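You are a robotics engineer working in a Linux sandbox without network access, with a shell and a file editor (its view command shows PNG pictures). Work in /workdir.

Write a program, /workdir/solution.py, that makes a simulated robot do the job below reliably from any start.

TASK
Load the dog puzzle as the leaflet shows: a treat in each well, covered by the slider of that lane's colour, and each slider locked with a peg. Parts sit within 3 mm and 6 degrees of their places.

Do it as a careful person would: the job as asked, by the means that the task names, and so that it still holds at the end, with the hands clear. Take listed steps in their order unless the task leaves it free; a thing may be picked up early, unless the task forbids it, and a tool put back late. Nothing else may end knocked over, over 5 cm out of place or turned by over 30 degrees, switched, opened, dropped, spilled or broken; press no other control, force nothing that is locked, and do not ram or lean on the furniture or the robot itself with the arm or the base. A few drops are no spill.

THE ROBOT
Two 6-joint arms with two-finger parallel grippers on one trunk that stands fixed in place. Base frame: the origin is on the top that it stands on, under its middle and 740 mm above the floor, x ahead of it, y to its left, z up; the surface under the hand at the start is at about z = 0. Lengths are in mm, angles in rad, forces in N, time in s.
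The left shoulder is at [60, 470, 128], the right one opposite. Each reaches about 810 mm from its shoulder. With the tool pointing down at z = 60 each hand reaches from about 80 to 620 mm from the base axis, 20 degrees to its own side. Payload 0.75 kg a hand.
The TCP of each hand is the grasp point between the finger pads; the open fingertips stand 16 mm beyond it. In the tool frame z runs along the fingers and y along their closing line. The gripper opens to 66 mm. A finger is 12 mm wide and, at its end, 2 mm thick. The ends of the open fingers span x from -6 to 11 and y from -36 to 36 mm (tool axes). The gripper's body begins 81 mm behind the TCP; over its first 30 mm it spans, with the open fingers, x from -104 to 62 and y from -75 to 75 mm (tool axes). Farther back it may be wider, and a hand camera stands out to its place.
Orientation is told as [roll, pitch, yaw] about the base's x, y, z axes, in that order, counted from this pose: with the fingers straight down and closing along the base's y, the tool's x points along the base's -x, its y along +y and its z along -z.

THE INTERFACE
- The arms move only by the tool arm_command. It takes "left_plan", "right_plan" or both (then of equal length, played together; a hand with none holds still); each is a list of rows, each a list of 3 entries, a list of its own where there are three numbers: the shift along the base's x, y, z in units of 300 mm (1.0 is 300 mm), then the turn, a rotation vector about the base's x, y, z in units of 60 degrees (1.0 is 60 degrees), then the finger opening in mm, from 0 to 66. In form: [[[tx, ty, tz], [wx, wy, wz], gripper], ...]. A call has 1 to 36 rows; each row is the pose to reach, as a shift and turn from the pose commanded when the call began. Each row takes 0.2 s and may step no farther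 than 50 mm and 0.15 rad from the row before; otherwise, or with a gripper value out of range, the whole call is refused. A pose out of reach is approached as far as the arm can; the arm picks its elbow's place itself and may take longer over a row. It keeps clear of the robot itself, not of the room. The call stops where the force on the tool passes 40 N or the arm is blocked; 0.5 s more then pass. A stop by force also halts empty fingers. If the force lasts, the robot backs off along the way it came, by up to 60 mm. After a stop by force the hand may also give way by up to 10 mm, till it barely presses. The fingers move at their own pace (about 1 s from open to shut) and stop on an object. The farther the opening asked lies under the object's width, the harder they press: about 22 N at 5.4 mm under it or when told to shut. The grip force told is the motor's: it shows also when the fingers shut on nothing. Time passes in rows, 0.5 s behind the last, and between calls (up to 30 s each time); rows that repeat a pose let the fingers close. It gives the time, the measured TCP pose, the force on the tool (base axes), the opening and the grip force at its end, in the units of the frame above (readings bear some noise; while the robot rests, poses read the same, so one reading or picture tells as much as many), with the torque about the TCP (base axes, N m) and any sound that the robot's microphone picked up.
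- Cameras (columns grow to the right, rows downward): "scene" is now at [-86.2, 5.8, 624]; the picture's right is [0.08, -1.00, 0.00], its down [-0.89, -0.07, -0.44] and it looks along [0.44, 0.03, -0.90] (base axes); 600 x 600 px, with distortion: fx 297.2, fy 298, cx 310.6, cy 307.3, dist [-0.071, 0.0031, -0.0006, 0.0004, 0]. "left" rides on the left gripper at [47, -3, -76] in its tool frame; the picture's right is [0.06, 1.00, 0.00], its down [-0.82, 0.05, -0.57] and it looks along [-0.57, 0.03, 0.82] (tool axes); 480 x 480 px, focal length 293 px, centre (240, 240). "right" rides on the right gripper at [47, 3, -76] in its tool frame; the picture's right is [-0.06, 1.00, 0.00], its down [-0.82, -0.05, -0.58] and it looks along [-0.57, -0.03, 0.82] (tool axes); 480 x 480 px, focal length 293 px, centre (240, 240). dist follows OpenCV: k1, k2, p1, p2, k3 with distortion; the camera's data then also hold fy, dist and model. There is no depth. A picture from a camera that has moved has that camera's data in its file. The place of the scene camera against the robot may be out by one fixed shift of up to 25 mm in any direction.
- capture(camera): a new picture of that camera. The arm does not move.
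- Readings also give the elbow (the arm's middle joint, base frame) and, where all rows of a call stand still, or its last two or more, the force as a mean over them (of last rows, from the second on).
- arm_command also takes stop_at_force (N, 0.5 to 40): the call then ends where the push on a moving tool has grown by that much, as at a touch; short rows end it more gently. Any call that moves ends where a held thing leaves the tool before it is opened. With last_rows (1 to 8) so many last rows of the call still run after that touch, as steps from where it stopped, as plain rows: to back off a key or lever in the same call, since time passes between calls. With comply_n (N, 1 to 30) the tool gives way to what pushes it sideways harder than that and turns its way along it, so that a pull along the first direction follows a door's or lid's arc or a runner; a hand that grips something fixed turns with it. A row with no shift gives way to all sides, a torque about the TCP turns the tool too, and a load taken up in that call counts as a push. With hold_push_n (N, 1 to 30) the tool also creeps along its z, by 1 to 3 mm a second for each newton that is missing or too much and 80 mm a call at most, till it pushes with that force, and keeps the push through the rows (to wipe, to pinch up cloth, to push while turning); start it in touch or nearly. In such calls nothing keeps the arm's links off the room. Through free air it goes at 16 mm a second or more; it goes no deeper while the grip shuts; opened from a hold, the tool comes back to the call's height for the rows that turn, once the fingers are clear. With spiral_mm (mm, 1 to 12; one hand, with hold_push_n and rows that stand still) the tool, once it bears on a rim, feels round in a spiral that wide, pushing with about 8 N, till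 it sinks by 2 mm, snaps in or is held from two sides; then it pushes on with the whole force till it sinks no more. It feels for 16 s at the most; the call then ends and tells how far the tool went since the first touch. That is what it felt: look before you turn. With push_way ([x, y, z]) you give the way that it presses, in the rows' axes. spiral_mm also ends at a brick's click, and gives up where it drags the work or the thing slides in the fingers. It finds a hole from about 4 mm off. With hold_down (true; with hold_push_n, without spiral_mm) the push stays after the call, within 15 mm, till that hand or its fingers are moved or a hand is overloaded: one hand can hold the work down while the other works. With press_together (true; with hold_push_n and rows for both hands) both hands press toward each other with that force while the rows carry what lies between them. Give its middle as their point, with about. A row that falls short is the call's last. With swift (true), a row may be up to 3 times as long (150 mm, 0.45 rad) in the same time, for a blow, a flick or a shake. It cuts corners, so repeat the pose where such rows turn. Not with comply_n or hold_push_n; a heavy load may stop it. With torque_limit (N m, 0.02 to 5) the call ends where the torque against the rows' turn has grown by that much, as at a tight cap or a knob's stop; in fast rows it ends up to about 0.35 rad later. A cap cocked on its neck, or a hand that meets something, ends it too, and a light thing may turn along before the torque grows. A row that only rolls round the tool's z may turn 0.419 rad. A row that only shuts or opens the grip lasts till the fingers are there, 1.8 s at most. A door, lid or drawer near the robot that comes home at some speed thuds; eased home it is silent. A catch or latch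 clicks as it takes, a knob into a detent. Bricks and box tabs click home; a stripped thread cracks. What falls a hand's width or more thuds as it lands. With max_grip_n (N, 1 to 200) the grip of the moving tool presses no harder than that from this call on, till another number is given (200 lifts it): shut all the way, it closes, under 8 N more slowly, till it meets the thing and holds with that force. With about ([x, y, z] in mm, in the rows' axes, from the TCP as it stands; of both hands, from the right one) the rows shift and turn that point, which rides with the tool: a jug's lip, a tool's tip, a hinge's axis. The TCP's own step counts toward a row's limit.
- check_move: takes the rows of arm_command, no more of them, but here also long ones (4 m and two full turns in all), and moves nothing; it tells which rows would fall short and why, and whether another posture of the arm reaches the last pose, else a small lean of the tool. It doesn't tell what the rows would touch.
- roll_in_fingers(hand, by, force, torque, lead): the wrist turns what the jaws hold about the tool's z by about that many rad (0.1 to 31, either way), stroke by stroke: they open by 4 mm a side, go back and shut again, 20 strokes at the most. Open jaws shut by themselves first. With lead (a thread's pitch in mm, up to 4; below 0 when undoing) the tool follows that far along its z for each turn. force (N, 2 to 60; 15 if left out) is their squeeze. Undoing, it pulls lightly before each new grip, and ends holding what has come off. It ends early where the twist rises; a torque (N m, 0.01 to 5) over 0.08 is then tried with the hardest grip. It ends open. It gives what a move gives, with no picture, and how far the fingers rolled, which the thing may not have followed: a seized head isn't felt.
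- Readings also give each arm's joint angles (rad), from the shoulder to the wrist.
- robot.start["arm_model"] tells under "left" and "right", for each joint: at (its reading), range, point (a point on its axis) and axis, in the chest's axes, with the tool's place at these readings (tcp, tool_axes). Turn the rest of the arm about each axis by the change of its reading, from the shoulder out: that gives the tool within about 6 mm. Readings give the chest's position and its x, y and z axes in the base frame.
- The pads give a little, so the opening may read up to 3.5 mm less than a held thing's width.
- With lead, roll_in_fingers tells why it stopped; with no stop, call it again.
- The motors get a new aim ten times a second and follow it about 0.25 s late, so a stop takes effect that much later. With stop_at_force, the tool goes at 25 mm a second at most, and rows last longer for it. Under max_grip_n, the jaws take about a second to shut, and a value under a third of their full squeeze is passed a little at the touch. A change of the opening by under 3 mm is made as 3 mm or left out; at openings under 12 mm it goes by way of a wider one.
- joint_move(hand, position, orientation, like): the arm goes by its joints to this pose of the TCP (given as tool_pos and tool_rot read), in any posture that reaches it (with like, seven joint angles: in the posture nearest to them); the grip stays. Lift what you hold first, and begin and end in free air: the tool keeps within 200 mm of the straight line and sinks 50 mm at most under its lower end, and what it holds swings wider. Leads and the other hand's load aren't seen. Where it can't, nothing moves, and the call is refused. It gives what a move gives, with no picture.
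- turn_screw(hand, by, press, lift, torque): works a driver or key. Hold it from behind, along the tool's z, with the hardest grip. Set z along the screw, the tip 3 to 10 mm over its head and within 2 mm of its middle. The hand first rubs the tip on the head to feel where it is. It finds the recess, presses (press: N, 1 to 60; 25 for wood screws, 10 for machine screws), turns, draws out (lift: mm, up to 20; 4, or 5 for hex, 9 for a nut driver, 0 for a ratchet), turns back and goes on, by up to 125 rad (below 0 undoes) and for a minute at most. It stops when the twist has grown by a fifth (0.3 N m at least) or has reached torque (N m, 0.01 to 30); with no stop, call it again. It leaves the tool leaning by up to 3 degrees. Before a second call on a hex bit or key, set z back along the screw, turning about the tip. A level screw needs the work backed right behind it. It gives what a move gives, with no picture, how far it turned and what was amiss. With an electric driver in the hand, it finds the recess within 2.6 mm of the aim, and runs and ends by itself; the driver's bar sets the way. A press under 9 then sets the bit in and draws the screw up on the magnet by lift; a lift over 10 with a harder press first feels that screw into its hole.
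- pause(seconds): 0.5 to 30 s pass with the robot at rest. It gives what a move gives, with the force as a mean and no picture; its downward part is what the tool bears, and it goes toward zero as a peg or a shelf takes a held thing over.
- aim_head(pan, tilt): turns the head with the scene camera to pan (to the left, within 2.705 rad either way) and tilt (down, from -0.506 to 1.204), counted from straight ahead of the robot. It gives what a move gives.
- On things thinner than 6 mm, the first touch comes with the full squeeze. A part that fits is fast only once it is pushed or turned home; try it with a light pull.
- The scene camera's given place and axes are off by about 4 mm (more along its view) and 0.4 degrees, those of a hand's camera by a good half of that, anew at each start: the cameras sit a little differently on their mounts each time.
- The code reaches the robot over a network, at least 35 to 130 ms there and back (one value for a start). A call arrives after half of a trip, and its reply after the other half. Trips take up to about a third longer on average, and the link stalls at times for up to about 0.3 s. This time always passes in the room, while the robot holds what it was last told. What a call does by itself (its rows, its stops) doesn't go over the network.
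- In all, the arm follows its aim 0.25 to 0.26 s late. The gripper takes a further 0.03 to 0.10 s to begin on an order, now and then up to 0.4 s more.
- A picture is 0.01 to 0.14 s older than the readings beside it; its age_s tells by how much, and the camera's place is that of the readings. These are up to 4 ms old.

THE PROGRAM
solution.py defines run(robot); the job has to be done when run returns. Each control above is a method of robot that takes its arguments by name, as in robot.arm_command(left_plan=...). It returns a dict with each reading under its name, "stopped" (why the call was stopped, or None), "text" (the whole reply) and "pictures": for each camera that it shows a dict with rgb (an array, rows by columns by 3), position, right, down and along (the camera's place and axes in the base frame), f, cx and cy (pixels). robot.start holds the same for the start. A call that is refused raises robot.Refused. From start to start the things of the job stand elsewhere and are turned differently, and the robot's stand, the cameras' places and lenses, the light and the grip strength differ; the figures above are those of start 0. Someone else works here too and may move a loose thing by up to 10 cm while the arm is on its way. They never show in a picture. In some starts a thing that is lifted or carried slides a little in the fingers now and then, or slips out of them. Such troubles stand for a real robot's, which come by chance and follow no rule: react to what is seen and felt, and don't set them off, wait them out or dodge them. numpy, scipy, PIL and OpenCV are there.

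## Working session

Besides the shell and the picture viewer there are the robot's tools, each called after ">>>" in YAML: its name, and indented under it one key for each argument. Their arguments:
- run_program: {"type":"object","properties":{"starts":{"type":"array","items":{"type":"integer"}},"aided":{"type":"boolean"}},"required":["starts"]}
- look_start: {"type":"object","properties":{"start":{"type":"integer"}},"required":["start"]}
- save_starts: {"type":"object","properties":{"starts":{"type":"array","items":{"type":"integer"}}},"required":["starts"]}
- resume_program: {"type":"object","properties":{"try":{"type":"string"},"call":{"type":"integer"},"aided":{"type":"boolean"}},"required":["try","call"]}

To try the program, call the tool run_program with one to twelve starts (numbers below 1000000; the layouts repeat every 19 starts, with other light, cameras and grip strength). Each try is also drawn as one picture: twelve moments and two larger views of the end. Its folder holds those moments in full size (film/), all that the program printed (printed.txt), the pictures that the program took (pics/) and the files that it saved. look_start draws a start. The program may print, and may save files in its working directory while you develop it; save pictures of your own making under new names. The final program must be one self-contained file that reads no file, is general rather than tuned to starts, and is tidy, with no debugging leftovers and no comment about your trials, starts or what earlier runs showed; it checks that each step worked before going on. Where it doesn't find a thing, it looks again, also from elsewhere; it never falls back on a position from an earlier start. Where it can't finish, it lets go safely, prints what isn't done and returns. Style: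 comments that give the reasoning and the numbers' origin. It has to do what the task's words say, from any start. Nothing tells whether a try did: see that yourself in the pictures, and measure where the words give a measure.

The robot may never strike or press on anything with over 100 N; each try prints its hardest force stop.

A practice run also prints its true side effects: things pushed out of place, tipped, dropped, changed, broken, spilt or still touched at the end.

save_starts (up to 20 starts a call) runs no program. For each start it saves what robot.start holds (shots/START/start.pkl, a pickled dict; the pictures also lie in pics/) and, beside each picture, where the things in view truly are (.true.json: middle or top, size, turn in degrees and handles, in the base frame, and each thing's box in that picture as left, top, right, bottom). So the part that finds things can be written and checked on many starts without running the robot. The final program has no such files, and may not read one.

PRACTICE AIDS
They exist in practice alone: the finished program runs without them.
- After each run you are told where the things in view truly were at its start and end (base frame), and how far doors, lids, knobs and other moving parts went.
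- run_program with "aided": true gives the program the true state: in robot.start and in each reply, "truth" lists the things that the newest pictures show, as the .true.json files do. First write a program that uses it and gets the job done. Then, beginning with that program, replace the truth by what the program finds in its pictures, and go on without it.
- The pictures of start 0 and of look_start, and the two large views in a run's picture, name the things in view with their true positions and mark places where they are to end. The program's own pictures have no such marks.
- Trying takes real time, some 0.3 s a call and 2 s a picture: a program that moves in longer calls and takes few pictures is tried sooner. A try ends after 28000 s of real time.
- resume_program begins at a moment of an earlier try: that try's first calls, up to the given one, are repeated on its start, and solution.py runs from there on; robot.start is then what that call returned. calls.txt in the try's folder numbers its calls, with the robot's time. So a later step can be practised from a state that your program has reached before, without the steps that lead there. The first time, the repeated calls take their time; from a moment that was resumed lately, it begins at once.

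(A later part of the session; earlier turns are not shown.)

```bash
cd /workdir && ls && wc -l src/*.py && cat src/a_geometry.py src/b_vision.py
```

```text
__pycache__
an1.pkl
an1.py
an2.py
an3.py
an4.py
an5.py
an6.py
ba.pkl
ba1.py
ba2.py
ba3.py
build.sh
cache
chk.py
cmdchk.py
cr.py
cr2.py
cr3.py
cr4.py
cr5.py
ct.py
ct2.py
ct3.py
devlib.py
devwrap.py
ds.py
e1.py
e2.py
e3.py
e4.py
e5.py
ed.py
endchk.py
faults.py
heldstat.py
lagst.py
marg.py
marg2.py
mc.py
mc.txt
mkfault.sh
mont.py
moves010.pkl
mv.py
pick_pics.py
pics
plot.py
push.py
reach.py
replay.py
runs
score.py
shares.py
shares2.py
shots
slid.py
solution.py
src
src_013
start0
t1.py
t10.py
t11.py
t12.py
t13.py
t14.py
t15.py
t16.py
t17.py
t2.py
t3.py
t4.py
t5.py
t6.py
t7.py
t8.py
t9.py
tr.py
tst.py
tst2.py
tst3.py
v
vdev.py
w1.py
w2.py
w3.py
w4.py
w5.py
x1.py
yw.py
z1.py
z2.py
z3.py
z4.py
  128 src/a_geometry.py
  349 src/b_vision.py
  144 src/c_find.py
  191 src/d_arm.py
   63 src/e_calibration.py
  139 src/f_plan.py
  488 src/g_job.py
 1502 total
"""Load the dog puzzle as its leaflet shows: treats, then sliders, then pegs.

The parts fit with about 1 mm of play, while the arms' readings are off by
millimetres and degrees.  So everything is measured with the hand cameras, by
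fitting the outline of a known shape to the picture.  The board doubles as the
calibration target for the joints' zero errors.

Lengths are in mm, angles in rad.  A pose is a 4 x 4 matrix, in the base frame
unless its name or comment says otherwise.
"""
import collections
import contextlib
import copy
import itertools

import cv2
import numpy as np
from scipy.optimize import least_squares
from scipy.spatial.transform import Rotation

# --------------------------------------------------------------------------
# The things, as measured in close pictures
# --------------------------------------------------------------------------
# Board frame: origin under its middle, x across the lanes from red to blue,
# y along the lanes from the paw prints to the wells.
BOARD_X, BOARD_Y = 125.0, 80.0              # half sizes
LANES = {"red": -78.0, "yellow": 0.0, "blue": 78.0}
FLOOR_Z, RAIL_Z, LIP_Z = 34.3, 41.5, 48.0   # lane floor, rails between lanes, lips
LANE_HALF, LIP_GAP = 29.1, 20.9             # half widths of a lane and between its lips
FRONT_Y, LIP_Y, BACK_Y = -72.0, 10.1, 66.1  # lane's near end, start of the lips, far end
WELL_Y, WELL_R, WELL_Z = 37.1, 16.8, 12.0   # WELL_Z is its bottom
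HOLE_Y, HOLE_R, HOLE_Z = 0.1, 7.3, 12.0
# A paw print is five ellipses: x, y, half axes.
PAW = [(0, -52.2, 11.0, 9.0), (6.26, -31.2, 4.8, 6.5), (-6.26, -31.2, 4.8, 6.5),
       (16.37, -40.4, 4.4, 5.6), (-16.37, -40.4, 4.4, 5.6)]

# Each part's frame has its origin in the middle of its underside.
TREAT_SIZE, DISH_Z = 17.0, 4.0              # a cube; it rests this high in the dish
DISC_R, DISC_H, KNOB_R, SLIDER_H = 27.9, 6.0, 9.0, 33.0
SHAFT_R, BALL_R, BALL_X, BALL_Z = 6.95, 7.95, 6.0, 64.0    # the peg: a shaft under two balls
BLOCK_X, BLOCK_Y, BLOCK_H = 95.0, 25.0, 22.0             # the pegs' stand: half sizes, height
BLOCK_SLOTS, BLOCK_PEG_Z = (-65.0, 0.0, 65.0), 5.0
# The leaflet leans back from its foot, where its origin is: depth, half width, height.
LEAFLET_X, LEAFLET_Y, LEAFLET_H = 135.0, 210.0, 265.0

FINGERTIP = 16.0                            # beyond the TCP
TOOL_DOWN = np.diag([-1.0, 1.0, -1.0])      # the tool's axes at zero roll, pitch and yaw
UP = np.array([0.0, 0.0, 1.0])
deg = np.radians


# --------------------------------------------------------------------------
# Poses
# --------------------------------------------------------------------------
def rot_y(a):
    c, s = np.cos(a), np.sin(a)
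    return np.array([[c, 0, s], [0, 1, 0], [-s, 0, c]])


def rot_z(a):
    c, s = np.cos(a), np.sin(a)
    return np.array([[c, -s, 0], [s, c, 0], [0, 0, 1]])


def rot(vector):
    return Rotation.from_rotvec(vector).as_matrix()


def rot_vector(matrix):
    return Rotation.from_matrix(matrix).as_rotvec()


def frame(place=(0, 0, 0), axes=np.eye(3)):
    pose = np.eye(4)
    pose[:3, :3], pose[:3, 3] = axes, place
    return pose


def upright(x, y, z, yaw=0.0):
    return frame((x, y, z), rot_z(yaw))


def inverse(pose):
    return frame(-pose[:3, :3].T @ pose[:3, 3], pose[:3, :3].T)


def at(pose, points):
    """Points given in the pose's frame, in the frame that the pose is given in."""
    return np.asarray(points, float) @ pose[:3, :3].T + pose[:3, 3]


def raised(pose, height):
    return frame((0, 0, height)) @ pose


def yaw_of(pose):
    return np.arctan2(pose[1, 0], pose[0, 0])


def tilt_of(pose):
    return np.arccos(np.clip(pose[2, 2], -1, 1))


def gap(pose, other):
    """Level distance between the origins of two poses."""
    return np.linalg.norm((pose - other)[:2, 3])


def wrap(angle, period=2 * np.pi):
    return (angle + period / 2) % period - period / 2


def unit(vectors):
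    return vectors / np.maximum(np.linalg.norm(vectors, axis=-1, keepdims=True), 1e-12)


def between(first, second, share):
    turn = rot_vector(second[:3, :3] @ first[:3, :3].T)
    return frame(first[:3, 3] + share * (second - first)[:3, 3], rot(share * turn) @ first[:3, :3])


def steps_between(first, second, length, angle):
    """How many steps of at most this length and angle lead from one pose to the other."""
    turn = np.linalg.norm(rot_vector(second[:3, :3] @ first[:3, :3].T))
    shift = np.linalg.norm((second - first)[:3, 3])
    return max(1, int(np.ceil(max(shift / length, turn / angle))))


# --------------------------------------------------------------------------
# Pictures
# --------------------------------------------------------------------------
# Colours are compared as logarithms, so that shadows and exposure drop out.
# These weights on log (R, G, B) fall when a line leaves the named surface;
# of two sets, either may, as the ground behind can be lighter or darker.
CONTRAST = {name: np.resize(weights, (2, 3)) for name, weights in {
    "red": (0.8, -0.5, -0.3), "yellow": (0.4, 0.4, -0.8), "blue": (-0.6, -0.1, 0.7),
    "wood": (1.6, -1.2, -0.4), "dark": (-0.33, -0.33, -0.33), "light": (0.4, 0.4, 0.4),
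    "finger": (-0.1, -0.8, -0.1), "liver": (0.7, -1.0, -0.15), "bone": ((-0.3, 0, 1.1), (1.5, -1.2, 0)),
    "any": ((0.4, 0.4, 0.4), (-0.33, -0.33, -0.33)), "stark": (0.1, 0.1, 0.1)}.items()}
TABLE_CHROMA = np.array([-0.17, -0.22])     # log R/G and log B/G of the green top


def sample(image, pixels):
    """Bilinear values of an image at an (n, m, 2) array of pixels."""
    pixels = pixels.astype(np.float32)
    return cv2.remap(image, pixels[..., 0], pixels[..., 1], cv2.INTER_LINEAR,
                     borderMode=cv2.BORDER_REPLICATE)


def hull_of(pixels):
    return cv2.convexHull(np.clip(pixels, -5000, 5000).astype(np.float32), returnPoints=False)[:, 0]


def camera_pose(picture):
    axes = np.column_stack([picture["right"], picture["down"], picture["along"]])
    return frame(picture["position"], Rotation.from_matrix(axes).as_matrix())


class View:
    """A picture with the pose of its camera and a mask of what blocks the sight."""

    def __init__(self, picture, pose):
        self.rgb = cv2.GaussianBlur(np.asarray(picture["rgb"], np.float32), (0, 0), 0.7)
        self.log = np.log(self.rgb + 10)    # the 10 keeps the grain of black pixels small
        self.pose = pose
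        self.focal = np.array([picture["f"], picture.get("fy", picture["f"])])
        self.centre = np.array([picture["cx"], picture["cy"]]) - 0.5
        self.dist = np.asarray(picture.get("dist", np.zeros(5)), float)
        self.blocked = np.zeros(self.rgb.shape[:2], np.uint8)

    def unblocked(self):
        view = copy.copy(self)
        view.blocked = np.zeros_like(self.blocked)
        return view

    def project(self, points):
        local = (np.asarray(points, float) - self.pose[:3, 3]) @ self.pose[:3, :3]
        xy = np.clip(local[..., :2] / np.maximum(local[..., 2:], 1.0), -2, 2)
        x, y = xy[..., 0], xy[..., 1]
        k1, k2, p1, p2, k3 = self.dist
        rr = x * x + y * y
        radial = 1 + rr * (k1 + rr * (k2 + rr * k3))
        bent = np.stack([x * radial + 2 * p1 * x * y + p2 * (rr + 2 * x * x),
                         y * radial + p1 * (rr + 2 * y * y) + 2 * p2 * x * y], -1)
        return bent * self.focal + self.centre

    def covered(self, bodies, pose, margin):
        """Mask of the pixels that these convex bodies cover, and a margin round them."""
        mask = np.zeros_like(self.blocked)
        for body in bodies:
            pixels = self.project(at(pose, body))
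            cv2.fillConvexPoly(mask, np.rint(pixels[hull_of(pixels)]).astype(np.int32), 1)
        return cv2.dilate(mask, np.ones((2 * margin + 1,) * 2, np.uint8))

    def shows(self, pixels, mask=None):
        mask = self.blocked if mask is None else mask | self.blocked
        size = np.array(mask.shape[::-1])
        index = np.clip(np.rint(pixels).astype(int), 0, size - 1)
        inside = np.all((pixels > 3) & (pixels < size - 4), axis=-1)
        return inside & (mask[index[..., 1], index[..., 0]] == 0)


# --------------------------------------------------------------------------
# Shapes.  outline(view, pose) gives points on the visible edges (base frame),
# the edges' outward normals in the picture and the contrast to be expected.
# --------------------------------------------------------------------------
def ring(radius, z):
    angles = np.arange(48) * 2 * np.pi / 48
    return np.column_stack([radius * np.cos(angles), radius * np.sin(angles), np.full(48, z)])


def ball(middle, radius):
    return np.vstack([ring(radius * np.cos(a), radius * np.sin(a))
                      for a in np.linspace(-1.5, 1.5, 17)]) + middle


def rod(radius, low, high, bevel):
    return np.vstack([ring(radius - bevel, low), ring(radius, low + bevel),
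                      ring(radius, high - bevel), ring(radius - bevel, high)])


class Solid:
    """A part of one colour, made of convex bodies (clouds of surface points)."""

    def __init__(self, colour, bodies, lit_below=np.inf):
        self.colour, self.bodies, self.lit_below = colour, bodies, lit_below

    def outline(self, view, pose):
        clouds = [at(pose, body) for body in self.bodies]
        images = [view.project(cloud) for cloud in clouds]
        hulls = [hull_of(image) for image in images]
        points, normals = [], []
        for k, (cloud, image, hull) in enumerate(zip(clouds, images, hulls)):
            loop = np.r_[hull, hull[0]]
            sides = np.diff(image[loop], axis=0)
            way = np.r_[0, np.cumsum(np.linalg.norm(sides, axis=1))]
            marks = np.linspace(0, way[-1], int(np.clip(way[-1] / 3, 16, 140)), endpoint=False)
            side = np.searchsorted(way, marks, side="right") - 1
            here = np.column_stack([np.interp(marks, way, cloud[loop, i]) for i in range(3)])
            pixels = view.project(here)
            normal = unit(sides[side][:, ::-1] * [1, -1])
            normal *= np.sign(np.sum(normal * (pixels - image.mean(0)), axis=1))[:, None]
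            free = at(inverse(pose), here)[:, 2] < self.lit_below
            for j in set(range(len(hulls))) - {k}:
                polygon = images[j][hulls[j]].astype(np.float32)
                free &= [cv2.pointPolygonTest(polygon, tuple(p), True) < -1.5 for p in pixels]
            points.append(here[free])
            normals.append(normal[free])
        points = np.vstack(points)
        return points, np.vstack(normals), np.tile(CONTRAST[self.colour], (len(points), 1, 1))


class Edges:
    """A shape given by sample points on its sharp edges."""

    def __init__(self):
        self.rows = []

    def line(self, start, end, outward, contrast, count, drop=0.0):
        """Where the face under the edge is in sight, its foot, `drop` lower, is the edge seen."""
        start, end = np.array(start, float), np.array(end, float)
        for share in np.linspace(0.12, 0.88, count):
            self.rows.append(np.r_[start + share * (end - start), unit(end - start), outward,
                                   drop, CONTRAST[contrast].flat])

    def ellipse(self, x, y, z, a, b, contrast, count):
        for angle in np.arange(count) * 2 * np.pi / count:
            c, s = np.cos(angle), np.sin(angle)
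            self.rows.append(np.r_[x + a * c, y + b * s, z, unit(np.array([-a * s, b * c, 0])),
                                   c, s, 0, 0, CONTRAST[contrast].flat])

    def in_sight(self, points, eye):
        return np.ones(len(points), bool)

    def outline(self, view, pose):
        points, tangents, outward, drop, contrast = np.split(np.array(self.rows), [3, 6, 9, 10], axis=1)
        eye = at(inverse(pose), view.pose[:3, 3])
        facing = np.sum((eye - points) * outward, axis=1, keepdims=True) > 0
        points = points - facing * drop * UP
        pixels = view.project(at(pose, points))
        along = view.project(at(pose, points + 0.1 * tangents)) - pixels
        away = view.project(at(pose, points + 0.1 * outward)) - pixels
        normals = unit(along[:, ::-1] * [1, -1])
        normals *= np.sign(np.sum(normals * away, axis=1))[:, None]
        seen = self.in_sight(points, eye)
        return at(pose, points[seen]), normals[seen], contrast[seen].reshape(-1, 2, 3)


class Board(Edges):
    def __init__(self):
        super().__init__()
        for colour, x in LANES.items():
            for dx, y, a, b in PAW:
                self.ellipse(x + dx, y, FLOOR_Z, a, b, colour, 8 if dx else 14)
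            self.ellipse(x, HOLE_Y, FLOOR_Z, HOLE_R, HOLE_R, "dark", 16)
            self.ellipse(x, WELL_Y, FLOOR_Z, WELL_R, WELL_R, "dark", 20)
            self.line((x - LANE_HALF, FRONT_Y, RAIL_Z), (x + LANE_HALF, FRONT_Y, RAIL_Z), (0, 1, 0), "light", 7)
            for s in (-1, 1):
                rail, edge = x + s * LANE_HALF, x + s * LIP_GAP
                end = x + s * 39 if s * x <= 0 else s * BOARD_X     # to the lip's middle or the board's end
                self.line((rail, FRONT_Y, RAIL_Z), (rail, LIP_Y - 6, RAIL_Z), (-s, 0, 0), "light", 9)
                # The gap under a lip is a blur of shadow; a foot inside the board leaves that side out.
                self.line((edge, LIP_Y, LIP_Z), (edge, BACK_Y, LIP_Z), (-s, 0, 0), "dark", 7, LIP_Z)
                self.line((edge, LIP_Y, LIP_Z), (end, LIP_Y, LIP_Z), (0, -1, 0), "dark", 5, 5.5)
                self.line((edge, BACK_Y, LIP_Z), (end, BACK_Y, LIP_Z), (0, 1, 0), "dark", 5)
        for y, z in ((BOARD_Y, LIP_Z), (-BOARD_Y, RAIL_Z)):
            self.line((-BOARD_X - 30, y, z), (BOARD_X + 30, y, z), (0, np.sign(y), 0), "wood", 26, z)
        for s in (-1, 1):
            x = s * BOARD_X
            self.line((x, -BOARD_Y, RAIL_Z), (x, LIP_Y, RAIL_Z), (s, 0, 0), "wood", 10, RAIL_Z)
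            self.line((x, LIP_Y, LIP_Z), (x, BOARD_Y, LIP_Z), (s, 0, 0), "wood", 8, LIP_Z)

    @staticmethod
    def height(points):
        """Height of the board's top over these places (board frame); 0 beside it."""
        x, y = points[..., 0], points[..., 1]
        across = np.min([np.abs(x - lane) for lane in LANES.values()], axis=0)
        top = np.where((across > LANE_HALF) | (y < FRONT_Y), RAIL_Z, FLOOR_Z)
        top = np.where(np.hypot(across, y - WELL_Y) < WELL_R, WELL_Z, top)
        top = np.where((y > BACK_Y) | ((y > LIP_Y) & (across > LIP_GAP)), LIP_Z, top)
        return np.where((np.abs(x) < BOARD_X) & (np.abs(y) < BOARD_Y), top, 0.0)

    def in_sight(self, points, eye):
        rays = (eye - points) / np.maximum(eye[2] - points[:, 2:], 1.0)
        on_the_way = points + np.arange(2.0, LIP_Z - WELL_Z, 2.0)[:, None, None] * rays
        return np.all(on_the_way[..., 2] > self.height(on_the_way) - 0.5, axis=0)


def finger_corners(side, opening):
    """Corners of one finger's outline as its camera sees it, in the tool frame:
    the tip's far and near corner, and points up the far and the near edge."""
    y = opening / 2
    return np.array([(-1.3, y, FINGERTIP), (9.0, y, FINGERTIP),
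                     (-18.1, y + 4.6, -30.0), (14.2, y + 11.5, -10.0)]) * [1, side, 1]


class Fingers(Edges):
    def __init__(self, opening):
        super().__init__()
        self.bodies = []
        for side in (-1, 1):
            far, near, up_far, up_near = finger_corners(side, opening)
            self.line(far, up_far, (0, -side, 0), "finger", 20)
            self.line(far, near, (0, -side, 0), "finger", 8)
            self.line(near, up_near, (0.3, 0, 1), "finger", 20)
            # Above its pointed end the finger widens into a carriage that fills that side.
            top, elbow = far + 1.7 * (up_far - far), near + 1.9 * (up_near - near)
            wide = [0, side * 80.0, 0]
            self.bodies += [np.array([far, near, elbow, top]), np.array([elbow, top, top + wide, elbow + wide])]


class TreatTop(Edges):
    """In a well only a treat's top face shows, far lighter than the black all round it."""

    def __init__(self):
        super().__init__()
        half, z = TREAT_SIZE / 2 - 0.7, TREAT_SIZE - 1     # halfway round its rounded edges
        for turn in map(rot_z, np.arange(4) * np.pi / 2):
            self.line(turn @ (half, -half, z), turn @ (half, half, z), turn[:, 0], "stark", 9)


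def box(half_x, half_y, low, high):
    return np.array(list(itertools.product((-half_x, half_x), (-half_y, half_y), (low, high))))


BOARD = Board()
BOARD_BODY, BLOCK_BODY = box(BOARD_X, BOARD_Y, 0, LIP_Z), box(BLOCK_X, BLOCK_Y, 0, BLOCK_H)
LEAFLET_BODY = np.array([(x, y, z) for x, z in ((0, 0), (LEAFLET_X, 0), (LEAFLET_X, LEAFLET_H))
                         for y in (-LEAFLET_Y, LEAFLET_Y)])
CORNER = 3.3                                # rounding of the treat's edges
TREAT = Solid("liver", [np.vstack([
    ball(np.array(signs) * (TREAT_SIZE / 2 - CORNER) + UP * TREAT_SIZE / 2, CORNER)[::3]
    for signs in itertools.product((-1, 1), repeat=3)])])
TREAT_ON_WOOD = Solid("any", TREAT.bodies)  # brown on brown, it differs only in brightness
SLIDERS = {colour: Solid(colour, [rod(DISC_R, 0, DISC_H, 1.0), rod(KNOB_R - 1, DISC_H, SLIDER_H - 3, 0),
                                  rod(KNOB_R, SLIDER_H - 6, SLIDER_H, 1.0)]) for colour in LANES}
PEG = Solid("bone", [ball((-BALL_X, 0, BALL_Z), BALL_R), ball((BALL_X, 0, BALL_Z), BALL_R),
                     rod(SHAFT_R, 0, BALL_Z, 2.2)])
HELD_PEG = Solid("bone", PEG.bodies, lit_below=BALL_Z - 4)     # its head is in the fingers' shadow


class Seated:
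    """A part of which only so much shows as the board, or the pegs' stand, leaves in sight."""

    def __init__(self, shape, board, sunk_to=0.0):
        self.shape, self.to_board, self.sunk_to = shape, inverse(board), sunk_to

    def outline(self, view, pose):
        points, normals, contrast = self.shape.outline(view, pose)
        seen = BOARD.in_sight(at(self.to_board, points), at(self.to_board, view.pose[:3, 3]))
        seen &= points[:, 2] > self.sunk_to - 2
        return points[seen], normals[seen], contrast[seen]


# --------------------------------------------------------------------------
# Fitting a shape to a picture
# --------------------------------------------------------------------------
EDGE_STEP, EDGE_FULL = 0.1, 0.35            # falls of log colour: the least that counts, and a clear one
EDGE_SIGMA = 0.8                            # px; wider than the scatter, as neighbours err alike
SHAPE_ERROR = 0.5                           # mm that a shape may be off; from afar, one px


def best_shift(view, pixels, normals, contrast, reach):
    """The shift in the picture, up to `reach` px, that lays the outline on most edges."""
    pick = np.unique(np.linspace(0, len(pixels) - 1, 240).astype(int))
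    pixels, normals, contrast = pixels[pick], normals[pick], contrast[pick]
    steps = np.arange(-(reach // 2), reach // 2 + 1) * 2.0
    shifts = np.array(list(itertools.product(steps, steps)))
    moved = pixels + shifts[:, None]
    fall = sample(view.log, moved - 2.5 * normals) - sample(view.log, moved + 2.5 * normals)
    score = np.clip(np.einsum("snc,nkc->ksn", fall, contrast).max(axis=0), -EDGE_FULL / 2, EDGE_FULL).sum(axis=1)
    return shifts[np.argmax(score)]


def find_edges(view, pixels, normals, contrast, reach):
    """For each outline point: how far along its normal the edge lies, and whether there is one."""
    offsets = np.arange(-reach - 3, reach + 3.1, 0.5)
    line = pixels[:, None] + normals[:, None] * offsets[:, None]
    level = np.einsum("nsc,nkc->kns", sample(view.log, line), contrast)
    fall = (level[..., :-6] - level[..., 6:]).max(axis=0)[:, 3:-3]
    nearness = np.exp(-0.5 * (offsets[6:-6] / reach) ** 2)
    index = np.argmax(fall * nearness, axis=1)
    rows = np.arange(len(pixels))
    found = fall[rows, index] > EDGE_STEP
    # The logarithm draws an edge toward its darker side, so its exact place is
    # taken from the plain colours: the middle of their change across it.
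    colours = sample(view.rgb, line)[rows[:, None], index[:, None] + np.arange(13)]
    change = np.diff(colours, axis=1)
    slope = np.maximum(np.sum(change * (colours[:, -2] - colours[:, 1])[:, None], axis=2), 0)
    weight = np.maximum(slope - 0.4 * slope.max(axis=1, keepdims=True), 0) + 1e-9
    fine = weight @ (np.arange(12) * 0.5 - 2.75) / weight.sum(axis=1)
    return offsets[index + 6] + fine, found


def fit(view, shape, guess, sigma, search=0, axes=np.eye(3), mask=None, pivot=(0, 0, 0)):
    """The pose near `guess` at which the shape's outline lies on the picture's edges.

    sigma tells how far the guess may be off: three shifts along and three turns
    about `axes`, the turns about `pivot` (shape's frame).  search is how many px
    the outline may be off.  Gives the pose and the share of the visible outline
    that found its edge, which is 0 where too little is in sight.
    """
    middle, sigma = at(guess, pivot), np.array(sigma, float)

    def moved(twist):
        turn = rot(axes @ twist[3:])
        return frame(middle + axes @ twist[:3] - turn @ middle, turn) @ guess

    twist, share = np.zeros(6), 0.0
    for reach in (6, 5, 4, 3, 2, 2):
        pose = moved(twist)
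        points, normals, contrast = shape.outline(view, pose)
        pixels = view.project(points)
        seen = view.shows(pixels, mask)
        if seen.sum() < 12:
            return guess, 0.0
        points, normals, contrast, pixels = points[seen], normals[seen], contrast[seen], pixels[seen]
        shift = best_shift(view, pixels, normals, contrast, search) if search else np.zeros(2)
        search = 0
        offsets, found = find_edges(view, pixels + shift, normals, contrast, reach)
        offsets += normals @ shift
        local = at(inverse(pose), points)
        slopes = np.column_stack([
            np.sum((view.project(at(moved(twist + step), local)) - pixels) * normals, axis=1) / 1e-3
            for step in np.diag(sigma) * 1e-3])
        step, left = np.zeros(6), offsets - normals @ shift
        for _ in range(5):                  # least squares that lets outliers go (Cauchy weights)
            weight = found / (1 + (left / (reach / 3)) ** 2) / EDGE_SIGMA ** 2
            step = np.linalg.solve((slopes.T * weight) @ slopes + np.eye(6),
                                   (slopes.T * weight) @ offsets - twist / sigma)
            left = offsets - slopes @ step
        twist = twist + step * sigma
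        allowed = np.maximum(SHAPE_ERROR * view.focal[0] / np.linalg.norm(points - view.pose[:3, 3], axis=1), 1.0)
        share = np.mean(found & (np.abs(left) < allowed))
    return moved(twist), share
```

```bash
cd /workdir && cat src/c_find.py
```

```text
# --------------------------------------------------------------------------
# Finding things from afar: the picture is laid flat on a level plane, where
# sizes are in mm, and searched with templates of the things' colours.
# --------------------------------------------------------------------------
CELL = 3.0
MAP_X, MAP_Y = np.meshgrid(np.arange(-90, 700, CELL), np.arange(-660, 661, CELL), indexing="ij")


def ramp(values, low, high):
    return np.clip((values - low) / (high - low), 0, 1)


def flat_map(view, z):
    """How much each cell of the plane at height z looks like each material (0 to 1)."""
    pixels = view.project(np.dstack([MAP_X, MAP_Y, np.full_like(MAP_X, z)]))
    red, green, blue = cv2.split(sample(view.log, pixels))
    seen = view.shows(pixels)
    u, v = red - green, blue - green
    table = seen & (u < -0.03) & (v < -0.03) & (green > 3.8)
    level = 4.7
    if table.sum() > 500:                   # the top's known green takes out the camera's colour cast
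        u = u - np.median(u[table]) + TABLE_CHROMA[0]
        v = v - np.median(v[table]) + TABLE_CHROMA[1]
        level = np.median(green[table])
    # Typical (u, v): wood (0.28, -0.4), treat (0.43, -0.4), red (1.2, -0.15),
    # yellow (0.27, -1.4), blue (-0.6, 0.6), white (0.03, -0.1).
    looks = {"red": ramp(u, 0.6, 0.9), "yellow": ramp(-v, 0.7, 1.0) * ramp(u, -0.15, 0) * ramp(-u, -0.7, -0.5),
             "blue": ramp(v - u, 0.35, 0.7), "warm": ramp(u, 0.08, 0.2),
             "white": ramp(red - level, -0.1, 0.2) * ramp(-np.hypot(u - 0.04, v + 0.1), -0.26, -0.16)}
    looks["top"] = ramp(-u, 0.04, 0.09) * ramp(-v, -0.05, 0.02)
    looks["wood"] = looks["warm"] * ramp(-v, 0.18, 0.28) * (1 - looks["red"]) * (1 - looks["yellow"])
    looks["liver"] = ramp(u, 0.15, 0.32) * ramp(-u, -0.85, -0.65) * ramp(level - green, -0.1, 0.25) * (1 - looks["yellow"])
    return {name: (look * seen).astype(np.float32) for name, look in looks.items()}


def template(size, yaw, region):
    """A filter that averages over region(x, y), for a thing turned by yaw."""
    steps = np.arange(-int(size / CELL), int(size / CELL) + 1) * CELL
    x, y = np.meshgrid(steps, steps, indexing="ij")
    c, s = np.cos(yaw), np.sin(yaw)
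    inside = region(c * x + s * y, c * y - s * x).astype(np.float32)
    return inside / inside.sum()


def oblong(half_x, half_y, rim=12.0):
    """Regions for template(): a rectangle, and a rim round it."""
    def beyond(x, y):
        return np.maximum(np.abs(x) - half_x, np.abs(y) - half_y)
    return (lambda x, y: beyond(x, y) < 0), (lambda x, y: np.abs(beyond(x, y) - 4 - rim / 2) < rim / 2)


def circle(radius, inner, outer):
    return (lambda x, y: np.hypot(x, y) < radius), (lambda x, y: (np.hypot(x, y) > inner) & (np.hypot(x, y) < outer))


def match(look, size, yaw, regions):
    """Mean of a look over the first region less its mean over the second, at every cell."""
    weights = template(size, yaw, regions[0]) - template(size, yaw, regions[1])
    return cv2.filter2D(look, -1, weights, borderType=cv2.BORDER_CONSTANT)


def peaks(scores, yaws, z, least, spacing):
    """Poses at the local maxima of a stack of score maps (one for each yaw), best first."""
    best, found = np.max(scores, axis=0), []
    while best.max() > least and len(found) < 8:
        cell = np.unravel_index(np.argmax(best), best.shape)
        x, y = MAP_X[cell], MAP_Y[cell]
        found.append(upright(x, y, z, yaws[np.argmax([score[cell] for score in scores])]))
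        best = np.where(np.hypot(MAP_X - x, MAP_Y - y) < spacing, 0, best)
    return found


def spot_board(view):
    """The board: a wooden oblong, which way round its outline fits better."""
    looks = flat_map(view, FLOOR_Z)
    body = np.maximum(looks["warm"], looks["blue"])
    yaws = deg(np.arange(0, 180, 4))
    scores = [match(body, 185, yaw, oblong(BOARD_X, BOARD_Y)) for yaw in yaws]
    for guess in peaks(scores, yaws, 0.0, 0.4, 100)[:3]:
        pose, share = max((fit(view, BOARD, guess @ upright(0, 0, 0, half), (10, 10, 15, 0.01, 0.01, 0.06), 8)
                           for half in (0, np.pi)), key=lambda found: found[1])
        if share > 0.5:
            return [pose]
    return []


def spot_sliders(view, colour, z):
    """A disc of that colour that lies at height z; a paw print has under a third of its area."""
    score = match(flat_map(view, z + DISC_H)[colour], 50, 0, circle(DISC_R - 3, DISC_R + 7, DISC_R + 17))
    return peaks([score], [0.0], z, 0.5, 60)


def spot_treats(view):
    """Small brown spots that stand free; those with the white dish round them come first."""
    looks = flat_map(view, DISH_Z + TREAT_SIZE / 2)
    spot, around = (template(30, 0, region) for region in circle(8, 19, 27))
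    score = cv2.filter2D(looks["liver"], -1, spot) - 3 * cv2.filter2D(looks["liver"], -1, around)
    return peaks([score * (1 + cv2.filter2D(looks["white"], -1, around))], [0.0], DISH_Z, 0.5, 25)


def spot_block(view):
    """The pegs' stand: a narrow wooden oblong; the pegs show as white on it."""
    wood = flat_map(view, 0.7 * BLOCK_H)["wood"]
    yaws = deg(np.arange(0, 180, 4))
    scores = [match(wood, 125, yaw, oblong(BLOCK_X, BLOCK_Y + 3)) for yaw in yaws]
    return peaks(scores, yaws, 0.0, 0.45, 80)


def spot_leaflet(view):
    """The leaflet's foot: a white strip with the bare top before it and at its ends."""
    white = flat_map(view, 0.0)["white"] * (MAP_X > 150)    # nearer, the pale floor shows past the top's edge
    yaws = deg(np.arange(-30, 31, 3))
    regions = (lambda x, y: (np.abs(x - 12) < 12) & (np.abs(y) < LEAFLET_Y),
               lambda x, y: (np.abs(x + 3) < 27) & (np.abs(y) < LEAFLET_Y + 40) & ((x < -4) | (np.abs(y) > LEAFLET_Y + 10)))
    return peaks([match(white, 260, yaw, regions) for yaw in yaws], yaws, 0.0, 0.35, 400)[:1]


def spot_pegs(view, holes):
    """The poses that a peg would have in these holes, the whitest first."""
    def whiteness(hole):
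        white = flat_map(view, hole[2, 3] + BALL_Z)["white"]
        white = cv2.filter2D(white, -1, template(12, 0, lambda x, y: np.hypot(x, y) < 10))
        return white[np.hypot(MAP_X - hole[0, 3], MAP_Y - hole[1, 3]) < 12].max(initial=0)
    return sorted(holes, key=whiteness, reverse=True)


def spot_on_board(view, board, empty_view, empty_board):
    """Where the board looks otherwise than it did when empty; both views are from the head."""
    places = np.dstack([MAP_X, MAP_Y, np.full_like(MAP_X, RAIL_Z)])
    local = at(inverse(board), places)
    change = sample(view.log, view.project(places)) - sample(empty_view.log, empty_view.project(at(empty_board, local)))
    on_board = BOARD.height(local) > WELL_Z
    change = np.abs(change - np.median(change[on_board], axis=0)).max(axis=2) * on_board
    score = cv2.filter2D(change.astype(np.float32), -1, template(12, 0, lambda x, y: np.hypot(x, y) < 9))
    return peaks([score], [0.0], FLOOR_Z, 0.12, 25)


def bare_places(view, radius):
    """Places (x, y) round which the picture shows nothing but the green top."""
    disc = template(radius, 0, lambda x, y: np.hypot(x, y) < radius)
    bare = cv2.filter2D(flat_map(view, 0.0)["top"], -1, disc, borderType=cv2.BORDER_CONSTANT) > 0.96
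    return np.column_stack([MAP_X[bare], MAP_Y[bare]])
```

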